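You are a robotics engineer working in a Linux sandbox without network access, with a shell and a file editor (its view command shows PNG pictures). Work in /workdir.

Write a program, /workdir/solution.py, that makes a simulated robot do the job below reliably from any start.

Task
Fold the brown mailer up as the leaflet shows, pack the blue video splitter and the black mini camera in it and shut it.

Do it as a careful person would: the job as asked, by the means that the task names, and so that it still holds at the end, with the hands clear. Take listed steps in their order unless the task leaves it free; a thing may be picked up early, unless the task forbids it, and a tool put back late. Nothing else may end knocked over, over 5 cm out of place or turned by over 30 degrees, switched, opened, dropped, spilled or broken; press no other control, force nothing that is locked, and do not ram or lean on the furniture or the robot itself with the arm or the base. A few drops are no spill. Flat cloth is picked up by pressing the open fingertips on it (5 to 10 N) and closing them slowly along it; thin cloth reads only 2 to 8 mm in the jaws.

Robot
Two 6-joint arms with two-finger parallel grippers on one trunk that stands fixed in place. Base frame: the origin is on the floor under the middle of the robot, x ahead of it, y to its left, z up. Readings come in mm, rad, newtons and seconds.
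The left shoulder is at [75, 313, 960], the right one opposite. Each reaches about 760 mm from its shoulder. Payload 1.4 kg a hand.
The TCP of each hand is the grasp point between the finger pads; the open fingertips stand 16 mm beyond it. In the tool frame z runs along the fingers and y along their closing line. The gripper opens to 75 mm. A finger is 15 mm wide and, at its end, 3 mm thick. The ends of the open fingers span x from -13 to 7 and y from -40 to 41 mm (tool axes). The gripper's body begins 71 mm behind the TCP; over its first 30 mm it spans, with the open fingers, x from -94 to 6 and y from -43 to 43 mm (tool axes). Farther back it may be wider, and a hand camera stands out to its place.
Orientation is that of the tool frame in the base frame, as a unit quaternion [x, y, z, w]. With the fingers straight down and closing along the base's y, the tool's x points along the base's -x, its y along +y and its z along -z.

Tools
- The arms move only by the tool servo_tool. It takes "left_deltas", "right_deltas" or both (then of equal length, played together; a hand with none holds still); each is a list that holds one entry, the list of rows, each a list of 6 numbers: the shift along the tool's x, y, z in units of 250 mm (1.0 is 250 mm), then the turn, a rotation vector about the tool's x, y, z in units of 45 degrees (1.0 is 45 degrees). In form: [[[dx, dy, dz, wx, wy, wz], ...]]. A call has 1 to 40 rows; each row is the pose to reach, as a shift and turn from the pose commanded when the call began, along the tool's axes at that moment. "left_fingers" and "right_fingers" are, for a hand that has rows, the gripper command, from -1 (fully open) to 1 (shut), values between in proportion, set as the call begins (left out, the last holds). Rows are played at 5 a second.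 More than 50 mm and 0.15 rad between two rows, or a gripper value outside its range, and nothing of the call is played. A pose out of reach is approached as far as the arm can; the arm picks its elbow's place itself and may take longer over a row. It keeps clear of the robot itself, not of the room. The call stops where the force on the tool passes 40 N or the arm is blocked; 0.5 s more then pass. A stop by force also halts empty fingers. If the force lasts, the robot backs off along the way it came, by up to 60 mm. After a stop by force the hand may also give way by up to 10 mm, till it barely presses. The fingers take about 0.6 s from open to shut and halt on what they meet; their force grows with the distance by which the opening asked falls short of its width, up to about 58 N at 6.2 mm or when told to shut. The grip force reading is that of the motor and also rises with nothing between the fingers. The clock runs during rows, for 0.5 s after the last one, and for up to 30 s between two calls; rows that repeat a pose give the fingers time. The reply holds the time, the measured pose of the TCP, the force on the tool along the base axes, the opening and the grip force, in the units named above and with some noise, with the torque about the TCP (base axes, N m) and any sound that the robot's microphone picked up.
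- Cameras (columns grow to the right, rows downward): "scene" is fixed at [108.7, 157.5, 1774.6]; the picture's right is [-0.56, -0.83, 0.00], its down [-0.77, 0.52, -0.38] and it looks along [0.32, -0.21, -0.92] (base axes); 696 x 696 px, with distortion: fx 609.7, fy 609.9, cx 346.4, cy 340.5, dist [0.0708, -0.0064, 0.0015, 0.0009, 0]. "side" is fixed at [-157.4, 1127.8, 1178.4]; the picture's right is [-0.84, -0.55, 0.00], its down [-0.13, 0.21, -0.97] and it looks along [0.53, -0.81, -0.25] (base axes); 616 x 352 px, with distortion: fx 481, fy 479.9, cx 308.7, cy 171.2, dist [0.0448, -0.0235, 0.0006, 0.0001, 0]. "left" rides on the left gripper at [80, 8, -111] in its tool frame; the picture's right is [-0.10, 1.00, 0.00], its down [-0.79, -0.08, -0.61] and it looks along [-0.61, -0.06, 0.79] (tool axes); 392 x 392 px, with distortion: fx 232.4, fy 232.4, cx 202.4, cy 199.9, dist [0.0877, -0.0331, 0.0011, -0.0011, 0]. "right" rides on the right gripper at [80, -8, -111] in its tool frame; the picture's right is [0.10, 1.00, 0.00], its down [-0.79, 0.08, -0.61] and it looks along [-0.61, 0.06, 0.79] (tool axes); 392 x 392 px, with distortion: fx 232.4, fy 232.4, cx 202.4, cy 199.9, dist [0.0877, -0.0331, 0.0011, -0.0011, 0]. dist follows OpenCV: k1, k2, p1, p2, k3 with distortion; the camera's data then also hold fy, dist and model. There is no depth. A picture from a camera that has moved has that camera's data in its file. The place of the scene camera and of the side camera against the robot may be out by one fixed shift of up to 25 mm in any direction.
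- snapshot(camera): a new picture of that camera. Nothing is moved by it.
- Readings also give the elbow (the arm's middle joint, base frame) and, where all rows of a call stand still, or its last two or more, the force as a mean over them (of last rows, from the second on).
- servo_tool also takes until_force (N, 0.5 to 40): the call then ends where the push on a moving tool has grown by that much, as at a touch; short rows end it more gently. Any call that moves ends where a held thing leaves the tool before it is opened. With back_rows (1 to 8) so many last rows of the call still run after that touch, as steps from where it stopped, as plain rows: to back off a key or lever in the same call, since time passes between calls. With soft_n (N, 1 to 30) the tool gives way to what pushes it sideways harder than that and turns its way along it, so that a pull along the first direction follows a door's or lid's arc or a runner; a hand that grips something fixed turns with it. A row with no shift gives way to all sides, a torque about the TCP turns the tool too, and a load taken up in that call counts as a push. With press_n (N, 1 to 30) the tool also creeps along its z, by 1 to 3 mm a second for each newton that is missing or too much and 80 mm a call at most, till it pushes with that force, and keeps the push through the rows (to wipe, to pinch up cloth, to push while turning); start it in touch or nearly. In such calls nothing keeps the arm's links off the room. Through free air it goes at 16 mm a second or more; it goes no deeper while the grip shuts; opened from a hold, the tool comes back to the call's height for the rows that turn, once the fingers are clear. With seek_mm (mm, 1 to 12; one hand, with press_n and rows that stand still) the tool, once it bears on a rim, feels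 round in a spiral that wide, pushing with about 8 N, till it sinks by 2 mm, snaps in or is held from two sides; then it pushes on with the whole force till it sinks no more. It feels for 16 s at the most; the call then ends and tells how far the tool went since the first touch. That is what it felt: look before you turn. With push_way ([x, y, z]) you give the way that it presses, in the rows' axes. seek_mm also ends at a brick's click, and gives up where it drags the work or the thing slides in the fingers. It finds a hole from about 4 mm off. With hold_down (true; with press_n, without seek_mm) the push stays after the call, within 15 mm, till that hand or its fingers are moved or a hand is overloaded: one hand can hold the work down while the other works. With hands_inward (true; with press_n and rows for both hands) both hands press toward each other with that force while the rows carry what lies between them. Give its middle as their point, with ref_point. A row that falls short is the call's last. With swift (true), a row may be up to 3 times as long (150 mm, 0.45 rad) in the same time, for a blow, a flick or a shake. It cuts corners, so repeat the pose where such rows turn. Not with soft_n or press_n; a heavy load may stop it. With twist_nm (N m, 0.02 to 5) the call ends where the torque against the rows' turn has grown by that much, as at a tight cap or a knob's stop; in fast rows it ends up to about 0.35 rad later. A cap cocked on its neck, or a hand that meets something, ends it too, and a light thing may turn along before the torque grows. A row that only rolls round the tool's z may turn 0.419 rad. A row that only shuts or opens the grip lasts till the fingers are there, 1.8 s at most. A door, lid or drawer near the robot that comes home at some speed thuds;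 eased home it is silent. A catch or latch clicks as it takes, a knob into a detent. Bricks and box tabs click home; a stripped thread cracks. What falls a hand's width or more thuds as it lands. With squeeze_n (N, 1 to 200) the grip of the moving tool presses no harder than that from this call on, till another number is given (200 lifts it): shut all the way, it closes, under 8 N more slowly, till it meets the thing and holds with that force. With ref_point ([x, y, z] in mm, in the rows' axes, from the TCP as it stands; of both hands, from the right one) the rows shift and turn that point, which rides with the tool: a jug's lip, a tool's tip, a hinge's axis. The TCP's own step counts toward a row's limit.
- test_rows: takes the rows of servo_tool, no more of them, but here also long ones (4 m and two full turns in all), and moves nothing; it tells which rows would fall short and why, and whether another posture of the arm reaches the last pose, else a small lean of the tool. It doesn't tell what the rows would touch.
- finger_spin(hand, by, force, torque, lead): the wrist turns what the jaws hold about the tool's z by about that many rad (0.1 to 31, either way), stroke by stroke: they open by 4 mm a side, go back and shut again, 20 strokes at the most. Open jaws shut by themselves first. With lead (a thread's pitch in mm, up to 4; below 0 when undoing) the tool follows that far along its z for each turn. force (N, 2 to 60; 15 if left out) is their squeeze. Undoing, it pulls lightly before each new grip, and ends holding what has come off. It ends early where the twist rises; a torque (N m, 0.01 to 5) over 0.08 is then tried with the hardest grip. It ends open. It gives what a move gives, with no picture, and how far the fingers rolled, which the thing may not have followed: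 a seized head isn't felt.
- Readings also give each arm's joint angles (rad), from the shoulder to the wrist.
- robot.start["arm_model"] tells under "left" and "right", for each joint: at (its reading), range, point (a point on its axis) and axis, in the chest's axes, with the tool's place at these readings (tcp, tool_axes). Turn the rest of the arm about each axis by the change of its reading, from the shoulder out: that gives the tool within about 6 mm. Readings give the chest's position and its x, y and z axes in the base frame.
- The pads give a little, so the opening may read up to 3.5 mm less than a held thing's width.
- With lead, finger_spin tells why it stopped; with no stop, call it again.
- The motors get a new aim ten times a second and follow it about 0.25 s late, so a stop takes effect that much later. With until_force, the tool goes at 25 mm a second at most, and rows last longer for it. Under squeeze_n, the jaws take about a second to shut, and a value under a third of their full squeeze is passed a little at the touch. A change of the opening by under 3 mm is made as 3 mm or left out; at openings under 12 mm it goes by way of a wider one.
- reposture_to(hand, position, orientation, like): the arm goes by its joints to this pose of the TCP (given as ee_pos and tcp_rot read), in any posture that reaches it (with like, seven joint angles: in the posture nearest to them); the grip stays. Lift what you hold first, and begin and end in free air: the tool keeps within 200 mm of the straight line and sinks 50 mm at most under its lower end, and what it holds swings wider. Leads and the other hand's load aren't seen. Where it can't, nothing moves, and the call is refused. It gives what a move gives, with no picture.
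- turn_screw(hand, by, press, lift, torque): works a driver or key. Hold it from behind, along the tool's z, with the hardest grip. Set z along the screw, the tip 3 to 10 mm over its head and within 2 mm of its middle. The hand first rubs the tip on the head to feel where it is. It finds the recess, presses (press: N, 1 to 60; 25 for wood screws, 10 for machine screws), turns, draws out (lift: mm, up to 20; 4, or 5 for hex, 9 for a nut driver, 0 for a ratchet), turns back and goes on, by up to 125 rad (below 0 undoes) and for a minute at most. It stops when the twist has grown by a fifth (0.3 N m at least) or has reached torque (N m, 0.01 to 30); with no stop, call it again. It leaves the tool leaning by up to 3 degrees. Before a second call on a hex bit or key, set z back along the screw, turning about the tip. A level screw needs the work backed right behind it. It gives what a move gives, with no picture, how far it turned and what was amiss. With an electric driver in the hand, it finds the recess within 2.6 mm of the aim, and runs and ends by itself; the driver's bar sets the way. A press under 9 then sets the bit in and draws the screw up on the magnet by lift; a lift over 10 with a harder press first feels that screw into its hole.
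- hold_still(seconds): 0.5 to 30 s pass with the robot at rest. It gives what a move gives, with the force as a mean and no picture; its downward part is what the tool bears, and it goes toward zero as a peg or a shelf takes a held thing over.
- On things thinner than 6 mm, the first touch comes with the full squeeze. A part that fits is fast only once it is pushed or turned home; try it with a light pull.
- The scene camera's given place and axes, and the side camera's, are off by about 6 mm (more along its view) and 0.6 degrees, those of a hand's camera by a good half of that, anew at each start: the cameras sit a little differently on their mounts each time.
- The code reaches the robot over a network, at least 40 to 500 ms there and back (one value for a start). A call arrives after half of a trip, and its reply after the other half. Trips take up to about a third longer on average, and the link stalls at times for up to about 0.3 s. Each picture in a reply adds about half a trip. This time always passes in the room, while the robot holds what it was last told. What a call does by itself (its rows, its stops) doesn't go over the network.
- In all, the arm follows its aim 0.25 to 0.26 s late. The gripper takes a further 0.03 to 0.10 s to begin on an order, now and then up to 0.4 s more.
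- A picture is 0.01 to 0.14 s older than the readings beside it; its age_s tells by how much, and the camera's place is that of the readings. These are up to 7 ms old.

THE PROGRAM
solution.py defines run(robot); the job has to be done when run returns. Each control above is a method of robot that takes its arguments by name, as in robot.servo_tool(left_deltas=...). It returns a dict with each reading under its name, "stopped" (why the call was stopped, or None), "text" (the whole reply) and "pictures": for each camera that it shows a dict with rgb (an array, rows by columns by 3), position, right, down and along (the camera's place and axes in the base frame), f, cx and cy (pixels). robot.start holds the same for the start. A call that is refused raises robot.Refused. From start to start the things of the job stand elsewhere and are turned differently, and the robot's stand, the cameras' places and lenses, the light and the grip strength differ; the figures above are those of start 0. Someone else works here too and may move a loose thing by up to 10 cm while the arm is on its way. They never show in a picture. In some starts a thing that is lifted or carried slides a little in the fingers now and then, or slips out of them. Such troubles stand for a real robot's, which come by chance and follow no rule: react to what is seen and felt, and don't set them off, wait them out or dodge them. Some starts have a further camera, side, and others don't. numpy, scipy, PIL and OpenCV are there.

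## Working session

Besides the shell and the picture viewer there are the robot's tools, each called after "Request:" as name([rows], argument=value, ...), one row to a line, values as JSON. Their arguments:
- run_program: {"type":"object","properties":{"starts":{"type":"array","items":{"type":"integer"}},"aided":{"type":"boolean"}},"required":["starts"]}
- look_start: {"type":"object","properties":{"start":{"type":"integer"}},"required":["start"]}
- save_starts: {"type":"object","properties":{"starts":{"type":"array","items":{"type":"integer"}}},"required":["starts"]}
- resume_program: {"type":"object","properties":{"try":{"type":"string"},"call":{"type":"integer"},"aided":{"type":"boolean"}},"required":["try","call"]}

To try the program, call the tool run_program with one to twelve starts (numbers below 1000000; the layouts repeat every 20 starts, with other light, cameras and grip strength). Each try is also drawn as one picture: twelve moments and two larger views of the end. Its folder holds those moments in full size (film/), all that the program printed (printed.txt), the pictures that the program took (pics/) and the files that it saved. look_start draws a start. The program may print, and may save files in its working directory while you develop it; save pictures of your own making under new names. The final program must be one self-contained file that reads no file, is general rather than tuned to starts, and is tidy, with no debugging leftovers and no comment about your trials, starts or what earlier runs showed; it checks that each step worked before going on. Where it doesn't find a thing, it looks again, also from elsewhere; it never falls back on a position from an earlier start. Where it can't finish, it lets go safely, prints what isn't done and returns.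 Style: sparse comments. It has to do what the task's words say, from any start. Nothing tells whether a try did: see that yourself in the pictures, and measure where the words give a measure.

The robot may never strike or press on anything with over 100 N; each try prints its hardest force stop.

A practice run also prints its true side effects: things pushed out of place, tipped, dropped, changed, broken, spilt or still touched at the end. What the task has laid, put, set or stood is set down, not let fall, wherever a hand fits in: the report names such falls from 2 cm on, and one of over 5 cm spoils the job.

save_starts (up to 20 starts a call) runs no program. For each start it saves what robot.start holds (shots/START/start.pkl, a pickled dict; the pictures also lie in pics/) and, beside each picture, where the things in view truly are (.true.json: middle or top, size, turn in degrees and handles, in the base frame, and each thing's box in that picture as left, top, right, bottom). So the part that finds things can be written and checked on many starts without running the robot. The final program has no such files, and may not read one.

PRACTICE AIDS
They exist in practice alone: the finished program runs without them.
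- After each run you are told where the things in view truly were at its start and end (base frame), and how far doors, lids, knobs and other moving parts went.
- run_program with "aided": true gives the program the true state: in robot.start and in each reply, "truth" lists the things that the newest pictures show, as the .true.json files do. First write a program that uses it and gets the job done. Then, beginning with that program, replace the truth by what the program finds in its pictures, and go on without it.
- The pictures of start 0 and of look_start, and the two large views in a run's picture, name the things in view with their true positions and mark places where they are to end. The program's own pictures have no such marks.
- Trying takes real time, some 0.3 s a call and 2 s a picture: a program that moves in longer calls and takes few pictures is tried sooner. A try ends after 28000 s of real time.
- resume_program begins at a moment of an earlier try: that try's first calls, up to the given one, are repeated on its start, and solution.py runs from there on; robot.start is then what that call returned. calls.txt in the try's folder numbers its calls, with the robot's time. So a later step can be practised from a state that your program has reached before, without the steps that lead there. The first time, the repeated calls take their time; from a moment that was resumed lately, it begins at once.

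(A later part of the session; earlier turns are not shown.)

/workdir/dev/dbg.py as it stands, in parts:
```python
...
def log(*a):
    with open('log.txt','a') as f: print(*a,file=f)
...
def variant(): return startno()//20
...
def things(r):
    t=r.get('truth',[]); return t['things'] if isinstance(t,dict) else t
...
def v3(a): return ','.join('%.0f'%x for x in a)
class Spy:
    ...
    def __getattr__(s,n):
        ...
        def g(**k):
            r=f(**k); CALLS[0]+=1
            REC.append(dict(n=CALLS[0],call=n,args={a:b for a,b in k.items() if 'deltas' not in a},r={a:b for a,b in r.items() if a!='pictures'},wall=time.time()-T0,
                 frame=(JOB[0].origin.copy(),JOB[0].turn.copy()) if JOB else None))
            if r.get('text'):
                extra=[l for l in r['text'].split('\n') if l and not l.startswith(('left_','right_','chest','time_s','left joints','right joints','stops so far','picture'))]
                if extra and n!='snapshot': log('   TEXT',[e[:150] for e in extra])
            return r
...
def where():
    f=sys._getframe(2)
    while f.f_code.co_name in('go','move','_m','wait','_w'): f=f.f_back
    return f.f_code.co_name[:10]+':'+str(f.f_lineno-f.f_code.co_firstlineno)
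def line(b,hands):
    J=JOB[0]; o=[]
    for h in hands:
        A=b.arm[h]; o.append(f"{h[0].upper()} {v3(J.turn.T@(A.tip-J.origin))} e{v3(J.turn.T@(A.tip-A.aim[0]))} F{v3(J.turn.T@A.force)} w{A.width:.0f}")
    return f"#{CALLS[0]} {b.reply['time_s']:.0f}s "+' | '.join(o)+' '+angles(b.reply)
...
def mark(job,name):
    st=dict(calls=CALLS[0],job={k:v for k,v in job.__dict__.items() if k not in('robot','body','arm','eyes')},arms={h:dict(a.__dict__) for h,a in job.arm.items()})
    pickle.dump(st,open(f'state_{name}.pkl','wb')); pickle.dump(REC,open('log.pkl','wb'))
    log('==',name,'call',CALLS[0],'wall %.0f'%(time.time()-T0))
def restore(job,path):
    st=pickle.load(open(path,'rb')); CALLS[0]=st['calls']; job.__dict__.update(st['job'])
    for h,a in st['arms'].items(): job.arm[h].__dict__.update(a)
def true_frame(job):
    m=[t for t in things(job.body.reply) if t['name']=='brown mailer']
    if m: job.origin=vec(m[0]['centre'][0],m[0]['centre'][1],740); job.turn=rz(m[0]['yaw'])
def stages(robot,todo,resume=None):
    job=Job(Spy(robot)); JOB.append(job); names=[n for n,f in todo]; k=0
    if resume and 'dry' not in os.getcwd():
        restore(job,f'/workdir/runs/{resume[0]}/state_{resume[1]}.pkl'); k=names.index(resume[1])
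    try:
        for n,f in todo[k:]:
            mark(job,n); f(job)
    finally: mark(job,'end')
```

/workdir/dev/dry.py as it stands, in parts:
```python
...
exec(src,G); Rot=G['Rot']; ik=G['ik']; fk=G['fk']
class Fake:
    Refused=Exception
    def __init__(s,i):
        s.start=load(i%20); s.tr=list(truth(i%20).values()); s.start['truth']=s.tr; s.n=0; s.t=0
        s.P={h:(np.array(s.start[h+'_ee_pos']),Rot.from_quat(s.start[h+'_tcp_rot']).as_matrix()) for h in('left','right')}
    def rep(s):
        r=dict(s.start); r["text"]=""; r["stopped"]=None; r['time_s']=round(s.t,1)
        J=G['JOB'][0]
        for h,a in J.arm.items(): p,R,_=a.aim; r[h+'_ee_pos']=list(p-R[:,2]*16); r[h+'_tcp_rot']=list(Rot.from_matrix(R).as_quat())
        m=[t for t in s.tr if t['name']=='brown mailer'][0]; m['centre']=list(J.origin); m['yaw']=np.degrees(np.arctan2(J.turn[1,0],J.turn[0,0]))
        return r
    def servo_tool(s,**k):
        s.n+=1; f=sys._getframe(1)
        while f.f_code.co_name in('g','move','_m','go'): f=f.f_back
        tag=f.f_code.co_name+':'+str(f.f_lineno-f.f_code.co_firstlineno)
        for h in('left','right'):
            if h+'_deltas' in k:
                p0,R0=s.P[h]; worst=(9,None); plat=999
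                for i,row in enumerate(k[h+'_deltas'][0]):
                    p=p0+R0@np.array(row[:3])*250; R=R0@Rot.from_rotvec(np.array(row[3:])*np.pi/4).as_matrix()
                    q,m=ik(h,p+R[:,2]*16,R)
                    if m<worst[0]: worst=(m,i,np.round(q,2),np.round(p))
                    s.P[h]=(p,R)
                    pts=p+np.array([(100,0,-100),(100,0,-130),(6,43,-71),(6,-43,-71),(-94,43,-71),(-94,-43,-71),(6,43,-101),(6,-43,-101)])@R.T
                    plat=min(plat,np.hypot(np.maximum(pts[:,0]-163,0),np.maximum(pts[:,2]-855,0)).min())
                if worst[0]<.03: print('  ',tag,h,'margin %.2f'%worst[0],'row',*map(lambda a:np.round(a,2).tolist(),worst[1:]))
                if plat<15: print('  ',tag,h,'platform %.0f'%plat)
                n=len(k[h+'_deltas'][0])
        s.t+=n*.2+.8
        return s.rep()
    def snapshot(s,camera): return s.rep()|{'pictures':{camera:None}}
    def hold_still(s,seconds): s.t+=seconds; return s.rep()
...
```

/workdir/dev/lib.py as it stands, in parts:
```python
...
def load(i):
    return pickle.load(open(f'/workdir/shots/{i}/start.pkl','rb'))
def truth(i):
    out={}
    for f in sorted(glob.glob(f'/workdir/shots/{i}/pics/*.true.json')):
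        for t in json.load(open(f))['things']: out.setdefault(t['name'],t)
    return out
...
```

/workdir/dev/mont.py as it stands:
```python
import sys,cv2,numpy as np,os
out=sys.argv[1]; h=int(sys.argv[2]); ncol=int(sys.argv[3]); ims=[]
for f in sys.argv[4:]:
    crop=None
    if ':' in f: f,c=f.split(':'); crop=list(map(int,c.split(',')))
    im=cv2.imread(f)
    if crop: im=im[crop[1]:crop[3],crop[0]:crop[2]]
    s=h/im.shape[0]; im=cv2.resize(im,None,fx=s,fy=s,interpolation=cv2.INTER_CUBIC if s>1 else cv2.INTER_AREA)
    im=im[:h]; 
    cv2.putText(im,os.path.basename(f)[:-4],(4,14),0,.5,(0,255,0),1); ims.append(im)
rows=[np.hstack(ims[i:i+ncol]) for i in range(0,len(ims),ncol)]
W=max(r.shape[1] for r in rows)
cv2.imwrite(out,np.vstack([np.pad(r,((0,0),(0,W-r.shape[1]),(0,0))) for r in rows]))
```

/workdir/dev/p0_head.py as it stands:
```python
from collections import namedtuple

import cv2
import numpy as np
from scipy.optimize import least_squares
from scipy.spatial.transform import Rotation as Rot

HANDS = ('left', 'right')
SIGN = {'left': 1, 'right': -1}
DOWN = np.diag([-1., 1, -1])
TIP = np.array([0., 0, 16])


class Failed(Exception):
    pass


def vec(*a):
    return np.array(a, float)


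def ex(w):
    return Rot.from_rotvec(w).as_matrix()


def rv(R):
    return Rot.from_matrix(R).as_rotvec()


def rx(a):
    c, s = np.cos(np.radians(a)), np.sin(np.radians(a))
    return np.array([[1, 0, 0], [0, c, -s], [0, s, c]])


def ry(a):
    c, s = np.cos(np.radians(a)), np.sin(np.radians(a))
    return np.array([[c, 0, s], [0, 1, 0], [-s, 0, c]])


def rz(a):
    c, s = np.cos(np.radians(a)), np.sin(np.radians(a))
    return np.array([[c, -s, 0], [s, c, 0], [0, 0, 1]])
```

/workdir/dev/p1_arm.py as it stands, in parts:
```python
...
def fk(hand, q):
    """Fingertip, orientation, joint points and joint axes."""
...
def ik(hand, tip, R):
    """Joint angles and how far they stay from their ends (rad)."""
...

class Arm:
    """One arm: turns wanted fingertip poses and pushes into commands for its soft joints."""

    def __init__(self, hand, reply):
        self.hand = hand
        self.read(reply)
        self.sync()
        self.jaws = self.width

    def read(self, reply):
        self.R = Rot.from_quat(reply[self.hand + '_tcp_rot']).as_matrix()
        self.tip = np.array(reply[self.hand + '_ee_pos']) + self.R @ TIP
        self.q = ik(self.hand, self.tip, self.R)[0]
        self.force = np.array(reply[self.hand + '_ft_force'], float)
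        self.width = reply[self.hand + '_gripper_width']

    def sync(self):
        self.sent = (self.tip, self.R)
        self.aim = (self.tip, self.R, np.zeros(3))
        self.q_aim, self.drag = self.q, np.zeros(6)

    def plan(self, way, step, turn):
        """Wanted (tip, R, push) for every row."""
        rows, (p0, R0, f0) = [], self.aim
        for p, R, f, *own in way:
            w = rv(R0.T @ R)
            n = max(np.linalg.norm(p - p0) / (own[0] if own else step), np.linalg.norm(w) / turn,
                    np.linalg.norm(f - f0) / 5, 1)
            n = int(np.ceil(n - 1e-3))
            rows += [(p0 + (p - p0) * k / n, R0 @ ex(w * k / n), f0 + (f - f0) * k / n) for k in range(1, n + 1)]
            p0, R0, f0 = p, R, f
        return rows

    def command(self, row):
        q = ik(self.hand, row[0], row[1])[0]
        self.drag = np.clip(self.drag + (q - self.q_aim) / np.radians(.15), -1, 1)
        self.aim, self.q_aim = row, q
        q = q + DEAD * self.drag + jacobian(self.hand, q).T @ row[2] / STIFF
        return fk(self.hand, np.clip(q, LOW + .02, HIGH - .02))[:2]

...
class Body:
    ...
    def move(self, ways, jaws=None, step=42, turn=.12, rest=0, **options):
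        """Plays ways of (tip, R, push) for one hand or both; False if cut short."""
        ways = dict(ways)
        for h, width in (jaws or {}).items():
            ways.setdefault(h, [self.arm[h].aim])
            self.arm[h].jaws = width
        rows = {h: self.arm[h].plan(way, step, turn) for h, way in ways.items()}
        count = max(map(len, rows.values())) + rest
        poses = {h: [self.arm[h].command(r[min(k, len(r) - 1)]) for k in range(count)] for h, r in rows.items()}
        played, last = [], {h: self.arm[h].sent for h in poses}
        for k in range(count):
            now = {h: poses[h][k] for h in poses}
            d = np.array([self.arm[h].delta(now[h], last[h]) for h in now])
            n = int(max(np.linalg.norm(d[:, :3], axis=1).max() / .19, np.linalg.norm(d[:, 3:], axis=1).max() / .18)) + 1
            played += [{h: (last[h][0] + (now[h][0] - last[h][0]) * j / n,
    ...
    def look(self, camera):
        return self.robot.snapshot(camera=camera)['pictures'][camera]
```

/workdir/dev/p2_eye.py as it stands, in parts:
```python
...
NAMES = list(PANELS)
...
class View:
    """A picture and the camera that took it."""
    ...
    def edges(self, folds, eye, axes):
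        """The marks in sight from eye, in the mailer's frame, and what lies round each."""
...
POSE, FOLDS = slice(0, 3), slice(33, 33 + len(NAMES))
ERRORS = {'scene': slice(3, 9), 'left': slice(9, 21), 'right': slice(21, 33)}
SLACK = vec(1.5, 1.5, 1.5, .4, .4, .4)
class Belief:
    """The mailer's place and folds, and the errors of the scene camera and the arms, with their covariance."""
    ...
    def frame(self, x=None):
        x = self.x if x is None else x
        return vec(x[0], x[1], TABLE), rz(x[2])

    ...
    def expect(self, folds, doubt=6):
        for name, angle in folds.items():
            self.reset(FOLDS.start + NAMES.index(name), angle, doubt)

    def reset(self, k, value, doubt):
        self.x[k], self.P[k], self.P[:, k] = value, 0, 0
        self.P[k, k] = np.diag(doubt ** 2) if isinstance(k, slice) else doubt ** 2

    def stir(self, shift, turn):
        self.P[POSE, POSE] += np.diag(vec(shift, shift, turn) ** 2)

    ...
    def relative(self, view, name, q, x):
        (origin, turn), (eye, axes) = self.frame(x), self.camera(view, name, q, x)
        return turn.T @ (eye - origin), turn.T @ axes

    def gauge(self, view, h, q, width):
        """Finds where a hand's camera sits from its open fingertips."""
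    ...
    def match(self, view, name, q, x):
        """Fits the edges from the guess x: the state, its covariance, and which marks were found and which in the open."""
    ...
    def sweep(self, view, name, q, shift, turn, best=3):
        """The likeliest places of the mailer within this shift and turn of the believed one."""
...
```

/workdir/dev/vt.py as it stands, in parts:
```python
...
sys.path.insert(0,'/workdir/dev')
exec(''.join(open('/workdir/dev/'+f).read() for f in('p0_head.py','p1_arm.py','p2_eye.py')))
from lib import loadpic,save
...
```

```bash
cd /workdir/dev; python3 - <<'EOF'
s=open('p1_arm.py').read()
a=s.index('class Arm:'); b=s.index('    def plan(self')
s=s[:a]+'''class Arm:
    """One arm: turns wanted fingertip poses and pushes into commands for its soft joints."""

    def __init__(self, hand, reply):
        self.hand, self.offset, self.slack = hand, np.zeros(6), np.zeros(3)
        self.read(reply)
        self.sync()

    def pose(self, q):
        tip, R = fk(self.hand, q + self.offset)[:2]
        return tip + self.slack, R

    def read(self, reply):
        R = Rot.from_quat(reply[self.hand + '_tcp_rot']).as_matrix()
        self.q = ik(self.hand, np.array(reply[self.hand + '_ee_pos']) + R @ TIP, R)[0]
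        self.tip, self.R = self.pose(self.q)
        self.force = np.array(reply[self.hand + '_ft_force'], float)
        self.width = reply[self.hand + '_gripper_width']

    def sync(self):
        self.sent = fk(self.hand, self.q)[:2]
        self.aim = (self.tip, self.R, np.zeros(3))
        self.q_aim, self.drag = self.q, np.zeros(6)

    def correct(self, error):
        self.offset, self.slack = np.radians(error[:6]), error[6:9].copy()
        self.tip, self.R = self.pose(self.q)
        self.aim = (*self.pose(self.q_aim), self.aim[2])

'''+s[b:]
s=s.replace("        q = ik(self.hand, row[0], row[1])[0]\n","        q = ik(self.hand, row[0] - self.slack, row[1])[0] - self.offset\n")
s=s.replace('''        for h, width in (jaws or {}).items():
            ways.setdefault(h, [self.arm[h].aim])
            self.arm[h].jaws = width
''','''        for h in jaws or {}:
            ways.setdefault(h, [self.arm[h].aim])
''')
open('p1_arm.py','w').write(s)
EOF
cp p3_job.py p3_old.py
cat > p3_base.py <<'EOF'


# ---------------------------------------------------------------- looking and moving in the mailer's frame

SIDE = {'left': -1, 'right': 1}
OTHER = {'left': 'right', 'right': 'left'}
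NONE = np.zeros(3)


def stance(h, yaw=0, front=0, out=0):
    """Hand orientation in the mailer's frame: camera turned outward, hand leaning to the front and outward."""
    s = SIDE[h]
    return ry(s * out) @ rx(front) @ rz(s * yaw - 90) @ np.diag([1., -1, -1])


def spoke(way, angle):
    return way * np.cos(np.radians(angle)) + Z * np.sin(np.radians(angle))


class Worker:
    def __init__(self, robot):
        self.body, self.belief = Body(robot), Belief()
        self.arm = self.body.arm

    def world(self, p, O, f=NONE, *own):
        origin, turn = self.belief.frame()
        return (origin + turn @ np.array(p, float), turn @ O, turn @ np.array(f, float), *own)

    def local(self, p):
        origin, turn = self.belief.frame()
        return (p - origin) @ turn

    def tip(self, h):
        return self.local(self.arm[h].tip)

    def aim(self, h):
        return self.local(self.arm[h].aim[0]), self.belief.frame()[1].T @ self.arm[h].aim[1]

    def go(self, ways, jaws=None, **options):
        return self.body.move({h: [self.world(*w) for w in way] for h, way in ways.items()}, jaws, **options)

    def lean(self, h, points, yaw=0, out=0, least=0):
        """The least lean to the front at which the hand reaches all these points."""
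        margin = lambda front: min(ik(h, *self.world(p, stance(h, yaw, front, out))[:2])[1] for p in points)
        leans = range(least, 56, 4)
        return next((a for a in leans if margin(a) > .12), max(leans, key=margin))

    def up(self, h, z=100):
        p, O = self.aim(h)
        return [((p[0], p[1], max(z, p[2])), O)]

    def see(self, name, shift=0, turn=0, view=None):
        """Takes a picture and fits the mailer to it, allowing for this much shift and turn."""
        belief = self.belief
        view = view or View(self.body.look(name))
        q = self.arm[name].q if name in HANDS else None
        if name in HANDS:
            belief.reset(slice(ERRORS[name].stop - 6, ERRORS[name].stop), 0, SLACK)
        belief.stir(min(shift, 6) + .5, min(turn, 3) + .3)
        good = lambda fit: len(fit[2]) > max(30, .55 * len(fit[3]))
        fit = belief.match(view, name, q, belief.x)
        if not good(fit) or shift > 6:
            kept, spread = belief.x, belief.P.copy()
            belief.stir(8, 3)
            for guess in belief.sweep(view, name, q, max(shift, 40), max(turn, 14)):
                belief.x = guess
                fit = max(fit, belief.match(view, name, q, guess), key=lambda f: len(f[2]) - 8 * (f is not fit))
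            belief.x, belief.P = kept, spread
        self.last = (view, name, q, fit)
        if good(fit):
            belief.x, belief.P = fit[:2]
            for h in HANDS:
                self.arm[h].correct(belief.x[ERRORS[h]])
        return good(fit)

    def survey(self):
        spot = lambda x, y, z=1000: (vec(x, y, z), DOWN, NONE)
        self.body.move({h: [spot(min(arm.tip[0], 250), arm.tip[1]), spot(235, 290 * SIGN[h])] for h, arm in self.arm.items()},
                       {h: 75 for h in HANDS})
        self.belief.reset(POSE, (370, 0, -90), vec(30, 30, 5))
        if not self.see('scene', 180, 60):
            raise Failed('the mailer was not found')
        for h in HANDS:
            s = SIDE[h]
            self.body.move({h: [spot(250, 200 * SIGN[h])]})
            O = stance(h, 0, self.lean(h, [(85 * s, 15, 150)]), 0)
            self.go({h: [((85 * s, 15, 150), O)]}, rest=1)
            view = View(self.body.look(h))
            self.belief.gauge(view, h, self.arm[h].q, self.arm[h].width)
            self.see(h, view=view)
            if h == 'left':
                self.go({h: [((-150, 30, 150), stance(h, 0, 10, 5))]})

    def press_way(self, h, u, v, O, force=18, z=100):
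        return self.up(h, z) + [((u, v, z), O), ((u, v, 22), O), ((u, v, 6), O, NONE, 8), ((u, v, 3), O, -force * Z, 8)]
EOF
python3 - <<'EOF'
s=open('/workdir/dev/dbg.py').read()
s=s.replace("frame=(JOB[0].origin.copy(),JOB[0].turn.copy()) if JOB else None))","frame=JOB[0].belief.frame() if JOB else None,belief=(JOB[0].belief.x.copy(),JOB[0].belief.P.copy(),dict(JOB[0].belief.mount)) if JOB and n=='snapshot' else None))")
s=s.replace("""A=b.arm[h]; o.append(f"{h[0].upper()} {v3(J.turn.T@(A.tip-J.origin))} e{v3(J.turn.T@(A.tip-A.aim[0]))} F{v3(J.turn.T@A.force)} w{A.width:.0f}")""",
"""A=b.arm[h]; T=J.belief.frame()[1]; o.append(f"{h[0].upper()} {v3(J.tip(h))} e{v3(T.T@(A.tip-A.aim[0]))} F{v3(T.T@A.force)} w{A.width:.0f}")""")
s=s.replace("('robot','body','arm','eyes')}","('body','arm','last','belief')},belief=dict(job.belief.__dict__)")
s=s.replace("job.__dict__.update(st['job'])","job.__dict__.update(st['job']); job.belief.__dict__.update(st['belief'])")
a=s.index('def true_frame'); b=s.index('def stages')
s=s[:a]+'''def short(n): return ''.join(w[0] for w in n.split())
TRUE={'front wall':'front','back wall':'back','tuck flap':'flap','lid':'lid'}
for _h in HANDS: TRUE.update({_h+' front ear':_h+' front ear',_h+' back ear':_h+' back ear',_h+' lid wing':_h+' wing',_h+' outer wall':_h+' outer',_h+' wall top':_h+' top',_h+' inner wall':_h+' inner'})
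def true_folds(r): return {TRUE[t['name'][13:]]:t['now'] for t in things(r) if t['name'][13:] in TRUE and 'mailer' in t['name'] and 'now' in t}
KNOWN={}
def ang(j,key): return true_folds(j.body.reply).get(key,float('nan'))
CHEAT=[False]
_see=Worker.see
def _s(self,name,*a,**k):
    if 'dry' in os.getcwd(): return True
    if CHEAT[0]: self.belief.expect(true_folds(self.body.reply),1.5)
    x0=self.belief.x.copy(); ok=_see(self,name,*a,**k); view,name,q,fit=self.last; x=self.belief.x
    log('  see',name,'OK' if ok else 'BAD',len(fit[2]),len(fit[3]),'pose %.1f,%.1f,%.1f'%tuple(x[:3]),'moved %.1f,%.1f,%.1f'%tuple((x-x0)[:3]),' '.join('%s=%.0f'%(short(n),f) for n,f in zip(NAMES,x[FOLDS]) if abs(f)>2.5))
    im=np.clip(view.rgb,0,255).astype(np.uint8); e=view.edges(fit[0][FOLDS],*self.belief.relative(view,name,q,fit[0])); F=set(fit[2]); O=set(fit[3])
    for i,p in zip(e.number,e.pixels): cv2.circle(im,tuple(np.round(p).astype(int)),1,(0,255,0) if i in F else (255,0,0) if i in O else (0,0,255),-1)
    cv2.imwrite(f'fit{CALLS[0]:03d}_{name}.png',im[...,::-1])
    return ok
Worker.see=_s
'''+s[b:]
s=s.replace("in('go','move','_m','wait','_w')","in('go','move','_m','wait','_w','<lambda>','<dictcomp>')")
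open('/workdir/dev/dbg.py','w').write(s)
EOF
cat > m4.py <<'EOF'
class Job(Worker): pass
def trial(j,h,key,hinge,way,length,O,force,down=2,gap=6,look=True,width=0):
    hinge=vec(*hinge); off=NONE
    edge=length+2.7
    if width:
        y=O[:,1]*np.sign(O[:,1]@way); off=-y*width/2; edge=length
    G=lambda rows,**k:j.go({h:[(r[0]+off,*r[1:]) for r in rows]},**k)
    T=lambda:j.tip(h)-off
    gp=lambda:'%.1f/%.1f'%((T()-hinge)@way-edge,T()[2])
    spot=hinge+way*(edge+gap); out=[]
    G([(spot+35*Z,O),(spot+10*Z,O,NONE,15)],jaws={h:width},rest=1)
    if look: j.see(h,3,1)
    G([(spot+2*Z,O,NONE,5),(spot,O,-down*Z,5)]); out.append('land '+gp()); hinge[2]=T()[2]
    for k in range(4):
        G([(hinge+way*(edge-2),O,-(3+k*1.5)*way-down*Z*(1-.2*k),3)]); out.append('s'+gp())
        if (T()-hinge)@way-edge<1: break
    reach=(T()-hinge)@way
    G([(hinge+way*(reach-4),O,-force*way-down*Z,3)]); out.append('load '+gp()+' F'+v3(j.belief.frame()[1].T@j.arm[h].force))
    base=hinge+way*(reach-4)
    G([(base+11*Z,O,-force*way+Z*1.5,5)]); out.append('up '+gp()+' ang %.0f'%ang(j,key))
    with open('trials.txt','a') as f: print(h[0],key,'w',width,'N',force,'lean %.0f'%np.degrees(np.arcsin(-O[:,2]@way)),'|',*out,file=f)
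    G([(T()+8*way,O),(spot+25*Z,O)])
def go(j):
    j.survey(); Vn=variant()%2
    if Vn==0:
      for h in('right','left'):
        o,s=OTHER[h],SIDE[h]
        front=j.lean(h,[(172*s,88,90),(65*s,88,90)],out=10,least=4); O=lambda out,f=front:stance(h,0,f,out)
        hold=stance(o,15,j.lean(o,[(-55*s,35,100)],15,12),12)
        j.go({h:j.up(h)+[((170*s,88,90),O(5))],o:j.press_way(o,-55*s,35,hold)},{h:0,o:0})
        T=lambda out,force,**k:trial(j,h,h+' back ear',(105*s,88,0),s*U,54,O(out),force,**k)
        T(5,7);T(5,4);T(12,5);T(20,5)
        if h=='right':
            T(10,5,width=50)
            O=lambda out:stance(h,0,5,out); j.go({h:j.up(h,40)+[((260*s,0,40),O(5))]},{h:0})
            T=lambda out,force,**k:trial(j,h,h+' inner',(183*s,0,0),s*U,66.5,O(out),force,**k)
            T(5,7);T(5,5)
    else:
      for h in('left','right'):
        o,s=OTHER[h],SIDE[h]; hold=stance(o,60,0,25)
        j.go({h:j.up(h)+[((140*s,-60,100),stance(h,60,4,15)),((60*s,-135,90),stance(h,90,4,15))],o:j.up(o)+[((-140*s,-30,110),stance(o,60,0,25))]*2+j.press_way(o,-55*s,35,hold,22)[1:]},{h:0,o:0})
        T=lambda front,force,out=15,**k:trial(j,h,'front',(60*s,-59,0),-V,68,stance(h,90,front,out),force,gap=4,**k)
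        T(5,8);T(5,6);T(12,6);T(12,9);T(20,7)
        if h=='left': T(10,7,width=50)
def run(robot): stages(robot,[('all',go)])
EOF
cat > build.sh <<'EOF'
cd /workdir/dev; cat p0_head.py p1_arm.py p2_eye.py p3_base.py "$@" > ../solution.py
EOF
python3 - <<'EOF'
s=open('/workdir/dev/dry.py').read()
s=s.replace("p,R,_=a.aim;","p,R=fk(h,a.q_aim)[:2];")
s=s.replace("        m=[t for t in s.tr if t['name']=='brown mailer'][0]; m['centre']=list(J.origin); m['yaw']=np.degrees(np.arctan2(J.turn[1,0],J.turn[0,0]))\n","")
s=s.replace("in('g','move','_m','go')","in('g','move','_m','go','<lambda>')")
s=s.replace("        for h in('left','right'):\n            if h+'_deltas' in k:","        seq={h:[s.P[h]] for h in s.P}\n        for h in('left','right'):\n            if h+'_deltas' in k:")
s=s.replace("s.P[h]=(p,R)\n","s.P[h]=(p,R); seq[h].append((p,R))\n")
s=s.replace("        s.t+=n*.2+.8\n","""        g=min((gap(seq['left'][min(i,len(seq['left'])-1)],seq['right'][min(i,len(seq['right'])-1)])+(i,) for i in range(1,n+1)))
        if g[0]<8: print('  ',tag,'arms %.0f'%g[0],*g[1:],'of',n)
        s.t+=n*.2+.8
""")
s=s.replace("def snapshot(s,camera): return s.rep()|{'pictures':{camera:None}}","def snapshot(s,camera): return s.rep()|{'pictures':{camera:s.start['pictures'][camera]}}")
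s=s.replace("class Fake:","""PART=['fing','body','cam','wrist','fore','rail']; RAD=np.array([12,45,28,66,45,22.]); SS=np.linspace(0,1,9)[:,None]
def segs(h,p,R):
    pts=fk(h,ik(h,p+R[:,2]*16,R)[0])[2]; T=lambda *a:p+R@np.array(a,float)
    return np.array([a+(b-a)*SS for a,b in[(T(0,0,8),T(-35,0,-70)),(T(-44,0,-110),T(-44,0,-166)),(T(85,0,-111),T(30,0,-115)),(pts[4],pts[3]),(pts[3],pts[2]),(T(-30,50,-88),T(-30,-50,-88))]])
def gap(l,r):
    d=np.linalg.norm(segs('left',*l)[:,:,None,None]-segs('right',*r)[None,None],axis=-1).min((1,3))-RAD[:,None]-RAD
    i,j=np.unravel_index(d.argmin(),d.shape); return d.min(),PART[i],PART[j]
def _see(self,name,*a,**k):
    if name=='scene' and not hasattr(self,'seen'):
        m=[t for t in self.body.robot.start['truth'] if t['name']=='brown mailer'][0]; self.belief.x[:3]=(*m['centre'][:2],m['yaw']); self.seen=1
    return True
G['Worker'].see=_see; G['Belief'].gauge=lambda *a:True
class Fake:""")
open('/workdir/dev/dry.py','w').write(s)
EOF
sh build.sh dbg.py m4.py; python3 dry.py 0 3 24 37
```

```text
start 0 time 113 calls 75
start 3 time 112 calls 75
   stages:6 right margin 0.00 row 20 [0.49, 1.53, 0.24, 1.4, 1.15, -1.06] [490.0, -31.0, 738.0]
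   stages:6 right margin 0.00 row 4 [0.49, 1.37, 0.24, 1.52, 1.15, -1.06] [492.0, -30.0, 822.0]
start 24 time 114 calls 74
   trial:9 left platform 12
   trial:11 left platform 10
   trial:9 left platform 12
   trial:11 left platform 10
   trial:9 left platform 0
   trial:11 left platform 0
   trial:13 left platform 9
   trial:20 left platform 2
   trial:9 left platform 0
   trial:11 left platform 0
   trial:13 left platform 9
   trial:20 left platform 2
   trial:9 left platform 0
   trial:11 left platform 0
   trial:13 left platform 0
   trial:16 left platform 10
   trial:20 left platform 0
   trial:11 right platform 14
   trial:11 right platform 14
   trial:9 right platform 7
   trial:11 right platform 4
   trial:20 right platform 10
start 37 time 113 calls 74
```

```bash
cd /workdir/dev; python3 dry.py 20
```

```text
   trial:11 right platform 14
   trial:11 right platform 14
   trial:9 right platform 4
   trial:11 right platform 2
   trial:13 right platform 13
   trial:20 right platform 7
   trial:9 right platform 4
   trial:11 right platform 2
   trial:13 right platform 13
   trial:20 right platform 7
   trial:9 right platform 0
   trial:11 right platform 0
   trial:13 right platform 0
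   trial:16 right platform 11
   trial:20 right platform 0
start 20 time 114 calls 74
```

Request:
run_program(starts=[0,37], aided=true)

```text
start 0: the program ran to its end; ended at 133 s after 89 calls; force stops 0; side effects: post box is still touched; picture: runs/012_start0/film.png
truly, at the start (base frame, mm): brown mailer middle [388.0, 78.0, 741.0], turned -107.0 degrees; blue video splitter middle [634.0, -148.0, 750.0], turned 117.0 degrees; brown mailer inside top [392.0, 77.0, 743.0], turned -107.0 degrees; black mini camera middle [640.0, 245.0, 751.0], turned -14.0 degrees; folded work shorts middle [408.0, 578.0, 764.0], turned -89.0 degrees; folded work shorts middle [402.0, 569.0, 748.0], turned -91.0 degrees; top tool cabinet drawer middle [551.0, -600.0, 872.0], slid to 0.0 (shut 0.0, open 375.0); second tool cabinet drawer middle [551.0, -600.0, 779.0], slid to 0.0 (shut 0.0, open 375.0); brown mailer left front ear middle [337.0, 230.0, 741.0], turned to -0.0 degrees (shut 90.0, open 0.0); brown mailer left inner wall middle [450.0, 286.0, 741.0], turned to 0.0 degrees (shut 90.0, open 0.0); brown mailer right inner wall middle [326.0, -129.0, 741.0], turned to 0.0 degrees (shut 90.0, open 0.0); brown mailer left wall top middle [439.0, 251.0, 741.0], turned to 0.0 degrees (shut 90.0, open 0.0); brown mailer left outer wall middle [428.0, 215.0, 741.0], turned to -0.0 degrees (shut 90.0, open 0.0); brown mailer right wall top middle [337.0, -94.0, 741.0], turned to 0.0 degrees (shut 90.0, open 0.0); third tool cabinet drawer middle [551.0, -600.0, 685.0], slid to 0.0 (shut 0.0, open 375.0)
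truly, at the end (base frame, mm): brown mailer middle [388.0, 79.0, 741.0], turned -106.0 degrees; blue video splitter middle [634.0, -148.0, 750.0], turned 117.0 degrees; brown mailer inside top [392.0, 78.0, 743.0], turned -106.0 degrees; black mini camera middle [640.0, 245.0, 751.0], turned -14.0 degrees; brown mailer left back ear middle [513.0, 179.0, 742.0], turned to 0.0 degrees (shut 90.0, open 0.0); brown mailer back wall middle [478.0, 53.0, 741.0], turned to 0.0 degrees (shut 90.0, open 0.0); brown mailer right outer wall middle [348.0, -57.0, 742.0], turned to 0.1 degrees (shut 90.0, open 0.0); brown mailer right back ear middle [439.0, -73.0, 742.0], turned to 0.4 degrees (shut 90.0, open 0.0); brown mailer left wall top middle [439.0, 252.0, 742.0], turned to -0.0 degrees (shut 90.0, open 0.0); brown mailer left outer wall middle [429.0, 216.0, 742.0], turned to 0.0 degrees (shut 90.0, open 0.0); brown mailer left inner wall middle [450.0, 287.0, 742.0], turned to -0.0 degrees (shut 90.0, open 0.0); brown mailer left lid wing middle [600.0, 144.0, 742.0], turned to 0.0 degrees (shut 90.0, open 0.0); brown mailer right wall top middle [337.0, -93.0, 742.0], turned to 0.9 degrees (shut 90.0, open 0.0); brown mailer front wall middle [299.0, 105.0, 742.0], turned to 0.1 degrees (shut 90.0, open 0.0); brown mailer right front ear middle [263.0, -21.0, 742.0], turned to 0.0 degrees (shut 90.0, open 0.0); brown mailer right inner wall middle [327.0, -129.0, 743.0], turned to 1.0 degrees (shut 90.0, open 0.0)
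truly, parts that move: top tool cabinet drawer slides from 0 (shut) to 375 (open) mm: 0 at the start, 0 to 0 on the way, 0 at the end; second tool cabinet drawer slides from 0 (shut) to 375 (open) mm: 0 at the start, 0 to 0 on the way, 0 at the end; brown mailer left front ear turns from 90 (shut) to 0 (open) degrees: -0 at the start, -0 to -0 on the way, 0 at the end; brown mailer left inner wall turns from 90 (shut) to 0 (open) degrees: 0 at the start, 0 to 0 on the way, -0 at the end; brown mailer right inner wall turns from 90 (shut) to 0 (open) degrees: 0 at the start, 0 to 4.6 on the way, 1 at the end; brown mailer left wall top turns from 90 (shut) to 0 (open) degrees: 0 at the start, 0 to 0 on the way, -0 at the end; brown mailer left outer wall turns from 90 (shut) to 0 (open) degrees: -0 at the start, -0 to -0 on the way, 0 at the end; brown mailer right wall top turns from 90 (shut) to 0 (open) degrees: 0 at the start, 0 to 4.7 on the way, 0.9 at the end

start 37: the program ran to its end; ended at 163 s after 89 calls; force stops 1, the hardest at 40 N; side effects: post box is still touched; picture: runs/012_start37/film.png
truly, at the start (base frame, mm): brown mailer middle [376.0, 7.0, 741.0], turned -82.0 degrees; blue video splitter middle [632.0, -157.0, 750.0], turned -105.0 degrees; brown mailer inside top [380.0, 7.0, 743.0], turned -82.0 degrees; black mini camera middle [455.0, 233.0, 751.0], turned 6.0 degrees; folded work shorts middle [408.0, 528.0, 764.0], turned -89.0 degrees; folded work shorts middle [402.0, 519.0, 748.0], turned -91.0 degrees; top tool cabinet drawer middle [551.0, -650.0, 872.0], slid to 0.0 (shut 0.0, open 375.0); brown mailer right inner wall middle [407.0, -208.0, 741.0], turned to 0.0 degrees (shut 90.0,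 open 0.0); brown mailer left inner wall middle [346.0, 221.0, 741.0], turned to 0.0 degrees (shut 90.0, open 0.0); brown mailer right wall top middle [401.0, -171.0, 741.0], turned to 0.0 degrees (shut 90.0, open 0.0); second tool cabinet drawer middle [551.0, -650.0, 779.0], slid to 0.0 (shut 0.0, open 375.0); brown mailer right front ear middle [304.0, -136.0, 741.0], turned to -0.0 degrees (shut 90.0, open 0.0); brown mailer right outer wall middle [396.0, -134.0, 741.0], turned to -0.0 degrees (shut 90.0, open 0.0); brown mailer left wall top middle [351.0, 185.0, 741.0], turned to 0.0 degrees (shut 90.0, open 0.0); third tool cabinet drawer middle [551.0, -650.0, 685.0], slid to 0.0 (shut 0.0, open 375.0); brown mailer left outer wall middle [356.0, 148.0, 741.0], turned to -0.0 degrees (shut 90.0, open 0.0)
truly, at the end (base frame, mm): brown mailer middle [403.0, 15.0, 741.0], turned -93.0 degrees; blue video splitter middle [634.0, -159.0, 750.0], turned -108.0 degrees; brown mailer inside top [407.0, 15.0, 743.0], turned -93.0 degrees; black mini camera middle [491.0, 231.0, 751.0], turned -1.0 degrees; brown mailer left outer wall middle [411.0, 157.0, 742.0], turned to 0.0 degrees (shut 90.0, open 0.0); brown mailer back wall middle [496.0, 10.0, 741.0], turned to 0.0 degrees (shut 90.0, open 0.0); brown mailer left back ear middle [502.0, 141.0, 742.0], turned to 0.0 degrees (shut 90.0, open 0.0); brown mailer front wall middle [311.0, 20.0, 742.0], turned to 0.2 degrees (shut 90.0, open 0.0); brown mailer left wall top middle [413.0, 194.0, 742.0], turned to 0.0 degrees (shut 90.0, open 0.0); brown mailer left front ear middle [319.0, 151.0, 742.0], turned to -0.0 degrees (shut 90.0, open 0.0); brown mailer right front ear middle [305.0, -111.0, 742.0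], turned to 0.1 degrees (shut 90.0, open 0.0); brown mailer left inner wall middle [415.0, 231.0, 742.0], turned to 0.0 degrees (shut 90.0, open 0.0); brown mailer left lid wing middle [594.0, 127.0, 742.0], turned to 0.0 degrees (shut 90.0, open 0.0); brown mailer lid middle [587.0, 5.0, 742.0], turned to -0.0 degrees (shut 90.0, open 0.0); brown mailer right outer wall middle [395.0, -127.0, 742.0], turned to 0.0 degrees (shut 90.0, open 0.0); brown mailer right back ear middle [488.0, -121.0, 742.0], turned to 0.2 degrees (shut 90.0, open 0.0)
truly, parts that move: top tool cabinet drawer slides from 0 (shut) to 375 (open) mm: 0 at the start, 0 to 0 on the way, 0 at the end; brown mailer right inner wall turns from 90 (shut) to 0 (open) degrees: 0 at the start, 0 to 0 on the way, 0 at the end; brown mailer left inner wall turns from 90 (shut) to 0 (open) degrees: 0 at the start, 0 to 0.1 on the way, 0 at the end; brown mailer right wall top turns from 90 (shut) to 0 (open) degrees: 0 at the start, 0 to 0 on the way, -0 at the end; second tool cabinet drawer slides from 0 (shut) to 375 (open) mm: 0 at the start, 0 to 0 on the way, 0 at the end; brown mailer right front ear turns from 90 (shut) to 0 (open) degrees: -0 at the start, -0 to 0.1 on the way, 0.1 at the end; brown mailer right outer wall turns from 90 (shut) to 0 (open) degrees: -0 at the start, -0 to 0.1 on the way, 0 at the end; brown mailer left wall top turns from 90 (shut) to 0 (open) degrees: 0 at the start, 0 to 0.1 on the way, 0 at the end
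```

```bash
cd /workdir; cat runs/012*/trials.txt; grep -h -E "see|TEXT" runs/012*/log.txt | cut -c1-150
```

```text
r right back ear w 0 N 7 lean 5 | land 5.5/1.4 s-1.7/1.9 load -3.4/2.2 F9,0,5 up -6.0/17.4 ang 15
r right back ear w 0 N 4 lean 5 | land 6.9/1.2 s-3.6/1.9 load -3.9/1.6 F10,-3,5 up -5.6/13.6 ang 12
r right back ear w 0 N 5 lean 12 | land 7.4/1.2 s-3.4/2.1 load -4.0/2.0 F9,-2,4 up -5.7/14.3 ang 12
r right back ear w 0 N 5 lean 20 | land 5.6/1.3 s-3.2/2.3 load -4.2/2.5 F8,-1,4 up -7.8/15.1 ang 0
r right back ear w 50 N 5 lean 10 | land 7.9/1.4 s-1.8/2.0 load -3.3/2.0 F8,-3,3 up -4.5/13.7 ang 12
r right inner w 0 N 7 lean 5 | land 7.3/0.3 s-2.4/0.8 load -4.5/1.0 F11,-1,6 up -6.0/13.1 ang 5
r right inner w 0 N 5 lean 5 | land 7.9/0.7 s-3.2/1.3 load -4.0/1.3 F10,-1,5 up -5.0/12.2 ang 2
l left back ear w 0 N 7 lean 5 | land 8.0/0.9 s-2.4/2.1 load -4.8/1.9 F-9,3,2 up -6.1/15.8 ang 14
l left back ear w 0 N 4 lean 5 | land 4.4/0.7 s-4.9/1.9 load -5.5/2.1 F-6,5,2 up -6.9/13.1 ang 11
l left back ear w 0 N 5 lean 12 | land 7.0/1.1 s-4.3/2.5 load -6.1/2.5 F-8,5,2 up -7.5/15.3 ang 13
l left back ear w 0 N 5 lean 20 | land 7.8/1.0 s-5.0/2.3 load -6.2/2.8 F-8,3,3 up -38.9/23.7 ang 0
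l front w 0 N 8 lean 5 | land 6.5/3.2 s-2.4/4.6 load -4.1/3.3 F-2,-12,8 up -49.6/31.1 ang 0
l front w 0 N 6 lean 5 | land 11.7/2.5 s-4.0/2.9 load -5.3/2.9 F-1,-9,3 up -45.5/29.5 ang 0
l front w 0 N 6 lean 12 | land 6.4/3.2 s-3.2/4.4 load -4.3/3.7 F-2,-10,6 up -41.8/31.5 ang 0
l front w 0 N 9 lean 12 | land 9.2/2.8 s-2.8/3.7 load -7.3/4.0 F0,-0,-0 up -60.9/41.6 ang 0
l front w 0 N 7 lean 20 | land 7.3/2.7 s5.6/3.2 s-22.1/11.9 load -63.8/20.4 F-2,-2,1 up -74.7/44.3 ang 0
l front w 50 N 7 lean 10 | land 2.2/3.6 s-4.0/4.3 load -10.9/4.3 F-2,-8,6 up -63.2/45.3 ang 0
r front w 0 N 8 lean 5 | land -24.9/56.9 s-43.0/121.1 load -119.9/140.3 F4,-3,-1 up -124.6/163.5 ang 0
r front w 0 N 6 lean 5 | land -24.1/56.8 s-43.8/121.3 load -109.5/134.2 F-0,0,1 up -113.0/157.4 ang 0
r front w 0 N 6 lean 12 | land -24.3/53.3 s-39.7/117.3 load -99.8/131.6 F1,-2,-0 up -105.1/155.8 ang 0
r front w 0 N 9 lean 12 | land -24.0/55.0 s-38.8/119.1 load -113.2/143.2 F2,-0,-1 up -119.3/170.1 ang 0
r front w 0 N 7 lean 20 | land -21.7/54.5 s-37.7/118.7 load -97.5/134.3 F2,-2,1 up -103.6/162.2 ang 0
  see scene OK 415 506 pose 392.6,91.1,-106.2 moved 22.6,91.1,-16.2 
  see left OK 287 308 pose 391.1,82.7,-106.5 moved -1.5,-8.4,-0.3 
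  see right OK 264 292 pose 393.4,83.9,-106.5 moved 2.4,1.2,0.0 
  see right OK 103 108 pose 394.7,84.0,-106.4 moved 1.3,0.1,0.1 
  see right OK 96 101 pose 396.4,82.3,-106.4 moved 1.7,-1.7,-0.0 
  see right OK 111 113 pose 396.9,82.4,-106.5 moved 0.6,0.1,-0.0 
  see right OK 122 124 pose 397.1,82.2,-106.5 moved 0.1,-0.1,0.0 
  see right OK 112 117 pose 395.7,83.1,-106.1 moved -1.4,0.9,0.4 
  see right OK 116 124 pose 394.5,82.4,-105.9 moved -1.2,-0.7,0.2 
  see right OK 113 121 pose 396.0,82.1,-106.1 moved 1.6,-0.3,-0.2 
  see left OK 108 112 pose 392.9,83.2,-105.9 moved -3.2,1.2,0.2 
  see left OK 106 111 pose 393.7,85.0,-105.8 moved 0.8,1.8,0.1 
  see left OK 116 118 pose 393.2,85.2,-105.8 moved -0.5,0.2,0.0 
  see left OK 128 131 pose 392.7,85.6,-105.8 moved -0.5,0.4,-0.0 
  see scene OK 433 524 pose 382.6,5.8,-82.3 moved 12.6,5.8,7.7 
  see left OK 266 284 pose 378.5,8.8,-82.2 moved -4.1,3.1,0.2 
  see right OK 255 284 pose 380.5,8.3,-82.2 moved 2.0,-0.5,-0.1 
  see left OK 124 152 pose 379.7,6.5,-81.2 moved -0.7,-1.8,1.0 
  see left OK 121 134 pose 385.8,4.8,-84.4 moved 6.1,-1.7,-3.2 
  see left OK 106 124 pose 388.1,9.2,-85.9 moved 2.2,4.4,-1.5 
  see left OK 106 122 pose 390.8,10.8,-87.2 moved 2.7,1.6,-1.3 
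   TEXT ['stopped in row 2 (right hand): the force on the tool passed its limit at 40 N (the readings are from after the stop); the commanded pose is 
  see left OK 121 136 pose 399.2,13.0,-90.7 moved 8.4,2.1,-3.5 
  see left OK 145 154 pose 400.7,15.0,-91.1 moved 1.5,2.0,-0.4 
  see right OK 108 139 pose 403.6,16.2,-93.0 moved 2.9,1.2,-1.9 
  see right OK 119 138 pose 405.3,16.3,-93.5 moved 1.7,0.1,-0.5 
  see right OK 114 137 pose 404.6,16.8,-93.4 moved -0.7,0.4,0.1 
  see right OK 115 138 pose 405.4,16.1,-93.5 moved 0.8,-0.6,-0.0 
  see right OK 122 144 pose 405.2,15.8,-93.3 moved -0.2,-0.3,0.2 
```

```bash
cd /workdir/dev; cat > t6.py <<'EOF'
exec(open('/workdir/dev/vt.py').read())
from lib import load,truth,tri
def poly(t):
    R=rz(t['yaw'])[:2,:2]; a,b=t['size'][0]/2,t['size'][1]/2
    return np.array([R@(x,y)+t['centre'][:2] for x,y in[(-a,-b),(a,-b),(a,b),(-a,b)]])
def dist(P,p): return -cv2.pointPolygonTest(P.astype(np.float32),tuple(map(float,p)),True)
for i in range(20):
    T=truth(i); m=T['brown mailer']; o=np.array(m['centre'][:2]); R=rz(m['yaw'])[:2,:2]
    d=T.get('top tool cabinet drawer'); sh=T.get('folded work shorts'); sp=T['blue video splitter']; c=T['black mini camera']
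    print(i,'box',o,m['yaw'],'drawer',d and d['handles'][0][:2],'shorts',sh and sh['centre'][:2],'split',sp['centre'][:2],sp['yaw'],'cam',c['centre'][:2],
      'clearR',[round(dist(poly(sp),o+R@(168,v))) for v in(72,88,104)],'clearL',[round(dist(poly(c),o+R@(-168,v))) for v in(72,88,104)],'side' in load(i)['pictures'])
EOF
python3 t6.py; cd ..; python3 dev/mont.py v/a.png 520 2 shots/0/pics/000_side.png runs/012_start37/film/09*.png
```

```text
0 box [388.  78.] -107.0 drawer [388.0, -600.0] shorts [408.0, 578.0] split [634.0, -148.0] 117.0 cam [640.0, 245.0] clearR [181, 166, 151] clearL [111, 96, 82] True
1 box [391.  34.] -120.0 drawer None shorts [408.0, 478.0] split [596.0, -238.0] -26.0 cam [642.0, 243.0] clearR [187, 171, 155] clearL [122, 120, 119] True
2 box [278. 110.] -84.0 drawer None shorts [358.0, 578.0] split [457.0, -160.0] -155.0 cam [500.0, 337.0] clearR [116, 111, 106] clearL [148, 133, 117] True
3 box [355.  16.] -100.0 drawer [388.0, -650.0] shorts [408.0, 528.0] split [595.0, -207.0] -154.0 cam [574.0, 293.0] clearR [147, 131, 115] clearL [149, 140, 131] True
4 box [441.  12.] -61.0 drawer None shorts [458.0, 528.0] split [674.0, -166.0] 27.0 cam [668.0, 292.0] clearR [77, 78, 78] clearL [244, 228, 212] True
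5 box [359.  89.] -111.0 drawer [388.0, -650.0] shorts None split [594.0, -208.0] 28.0 cam [640.0, 243.0] clearR [207, 192, 176] clearL [129, 116, 104] True
6 box [325.  32.] -86.0 drawer [338.0, -700.0] shorts [358.0, 478.0] split [462.0, -241.0] 16.0 cam [497.0, 252.0] clearR [99, 96, 92] clearL [98, 82, 67] True
7 box [297.  14.] -108.0 drawer [338.0, -650.0] shorts [358.0, 528.0] split [528.0, -193.0] 146.0 cam [570.0, 252.0] clearR [156, 140, 125] clearL [156, 145, 137] True
8 box [315.  52.] -102.0 drawer [338.0, -650.0] shorts [358.0, 528.0] split [575.0, -218.0] 172.0 cam [561.0, 218.0] clearR [182, 166, 150] clearL [113, 98, 84] True
9 box [308. -63.] -76.0 drawer [338.0, -750.0] shorts None split [556.0, -280.0] -16.0 cam [437.0, 182.0] clearR [96, 83, 72] clearL [96, 82, 68] True
10 box [321.  24.] -92.0 drawer [338.0, -600.0] shorts [358.0, 578.0] split [498.0, -166.0] -2.0 cam [539.0, 335.0] clearR [55, 39, 23] clearL [179, 168, 157] True
11 box [290. -87.] -80.0 drawer None shorts [358.0, 428.0] split [498.0, -282.0] -8.0 cam [403.0, 159.0] clearR [56, 42, 30] clearL [73, 59, 46] True
12 box [329.  77.] -100.0 drawer [338.0, -600.0] shorts [358.0, 578.0] split [557.0, -145.0] 21.0 cam [498.0, 303.0] clearR [133, 117, 102] clearL [72, 64, 60] True
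13 box [376.   4.] -97.0 drawer [388.0, -750.0] shorts [408.0, 428.0] split [643.0, -294.0] -82.0 cam [660.0, 191.0] clearR [199, 183, 168] clearL [174, 159, 144] True
14 box [342.   9.] -75.0 drawer None shorts [408.0, 578.0] split [620.0, -124.0] 54.0 cam [486.0, 288.0] clearR [116, 102, 88] clearL [133, 119, 105] True
15 box [331. 102.] -71.0 drawer [338.0, -650.0] shorts [358.0, 528.0] split [534.0, -201.0] -43.0 cam [622.0, 301.0] clearR [125, 124, 126] clearL [251, 236, 221] True
16 box [378.  26.] -106.0 drawer [438.0, -650.0] shorts [458.0, 528.0] split [544.0, -216.0] -139.0 cam [607.0, 178.0] clearR [118, 104, 91] clearL [94, 79, 63] True
17 box [376.   7.] -82.0 drawer [388.0, -650.0] shorts None split [632.0, -157.0] -105.0 cam [455.0, 233.0] clearR [136, 121, 106] clearL [31, 26, 25] True
18 box [365.   9.] -107.0 drawer [388.0, -700.0] shorts [408.0, 478.0] split [589.0, -233.0] -14.0 cam [626.0, 153.0] clearR [156, 140, 124] clearL [115, 100, 85] True
19 box [388.  49.] -106.0 drawer [388.0, -650.0] shorts [408.0, 528.0] split [599.0, -200.0] 143.0 cam [556.0, 269.0] clearR [139, 124, 108] clearL [67, 62, 62] True
```

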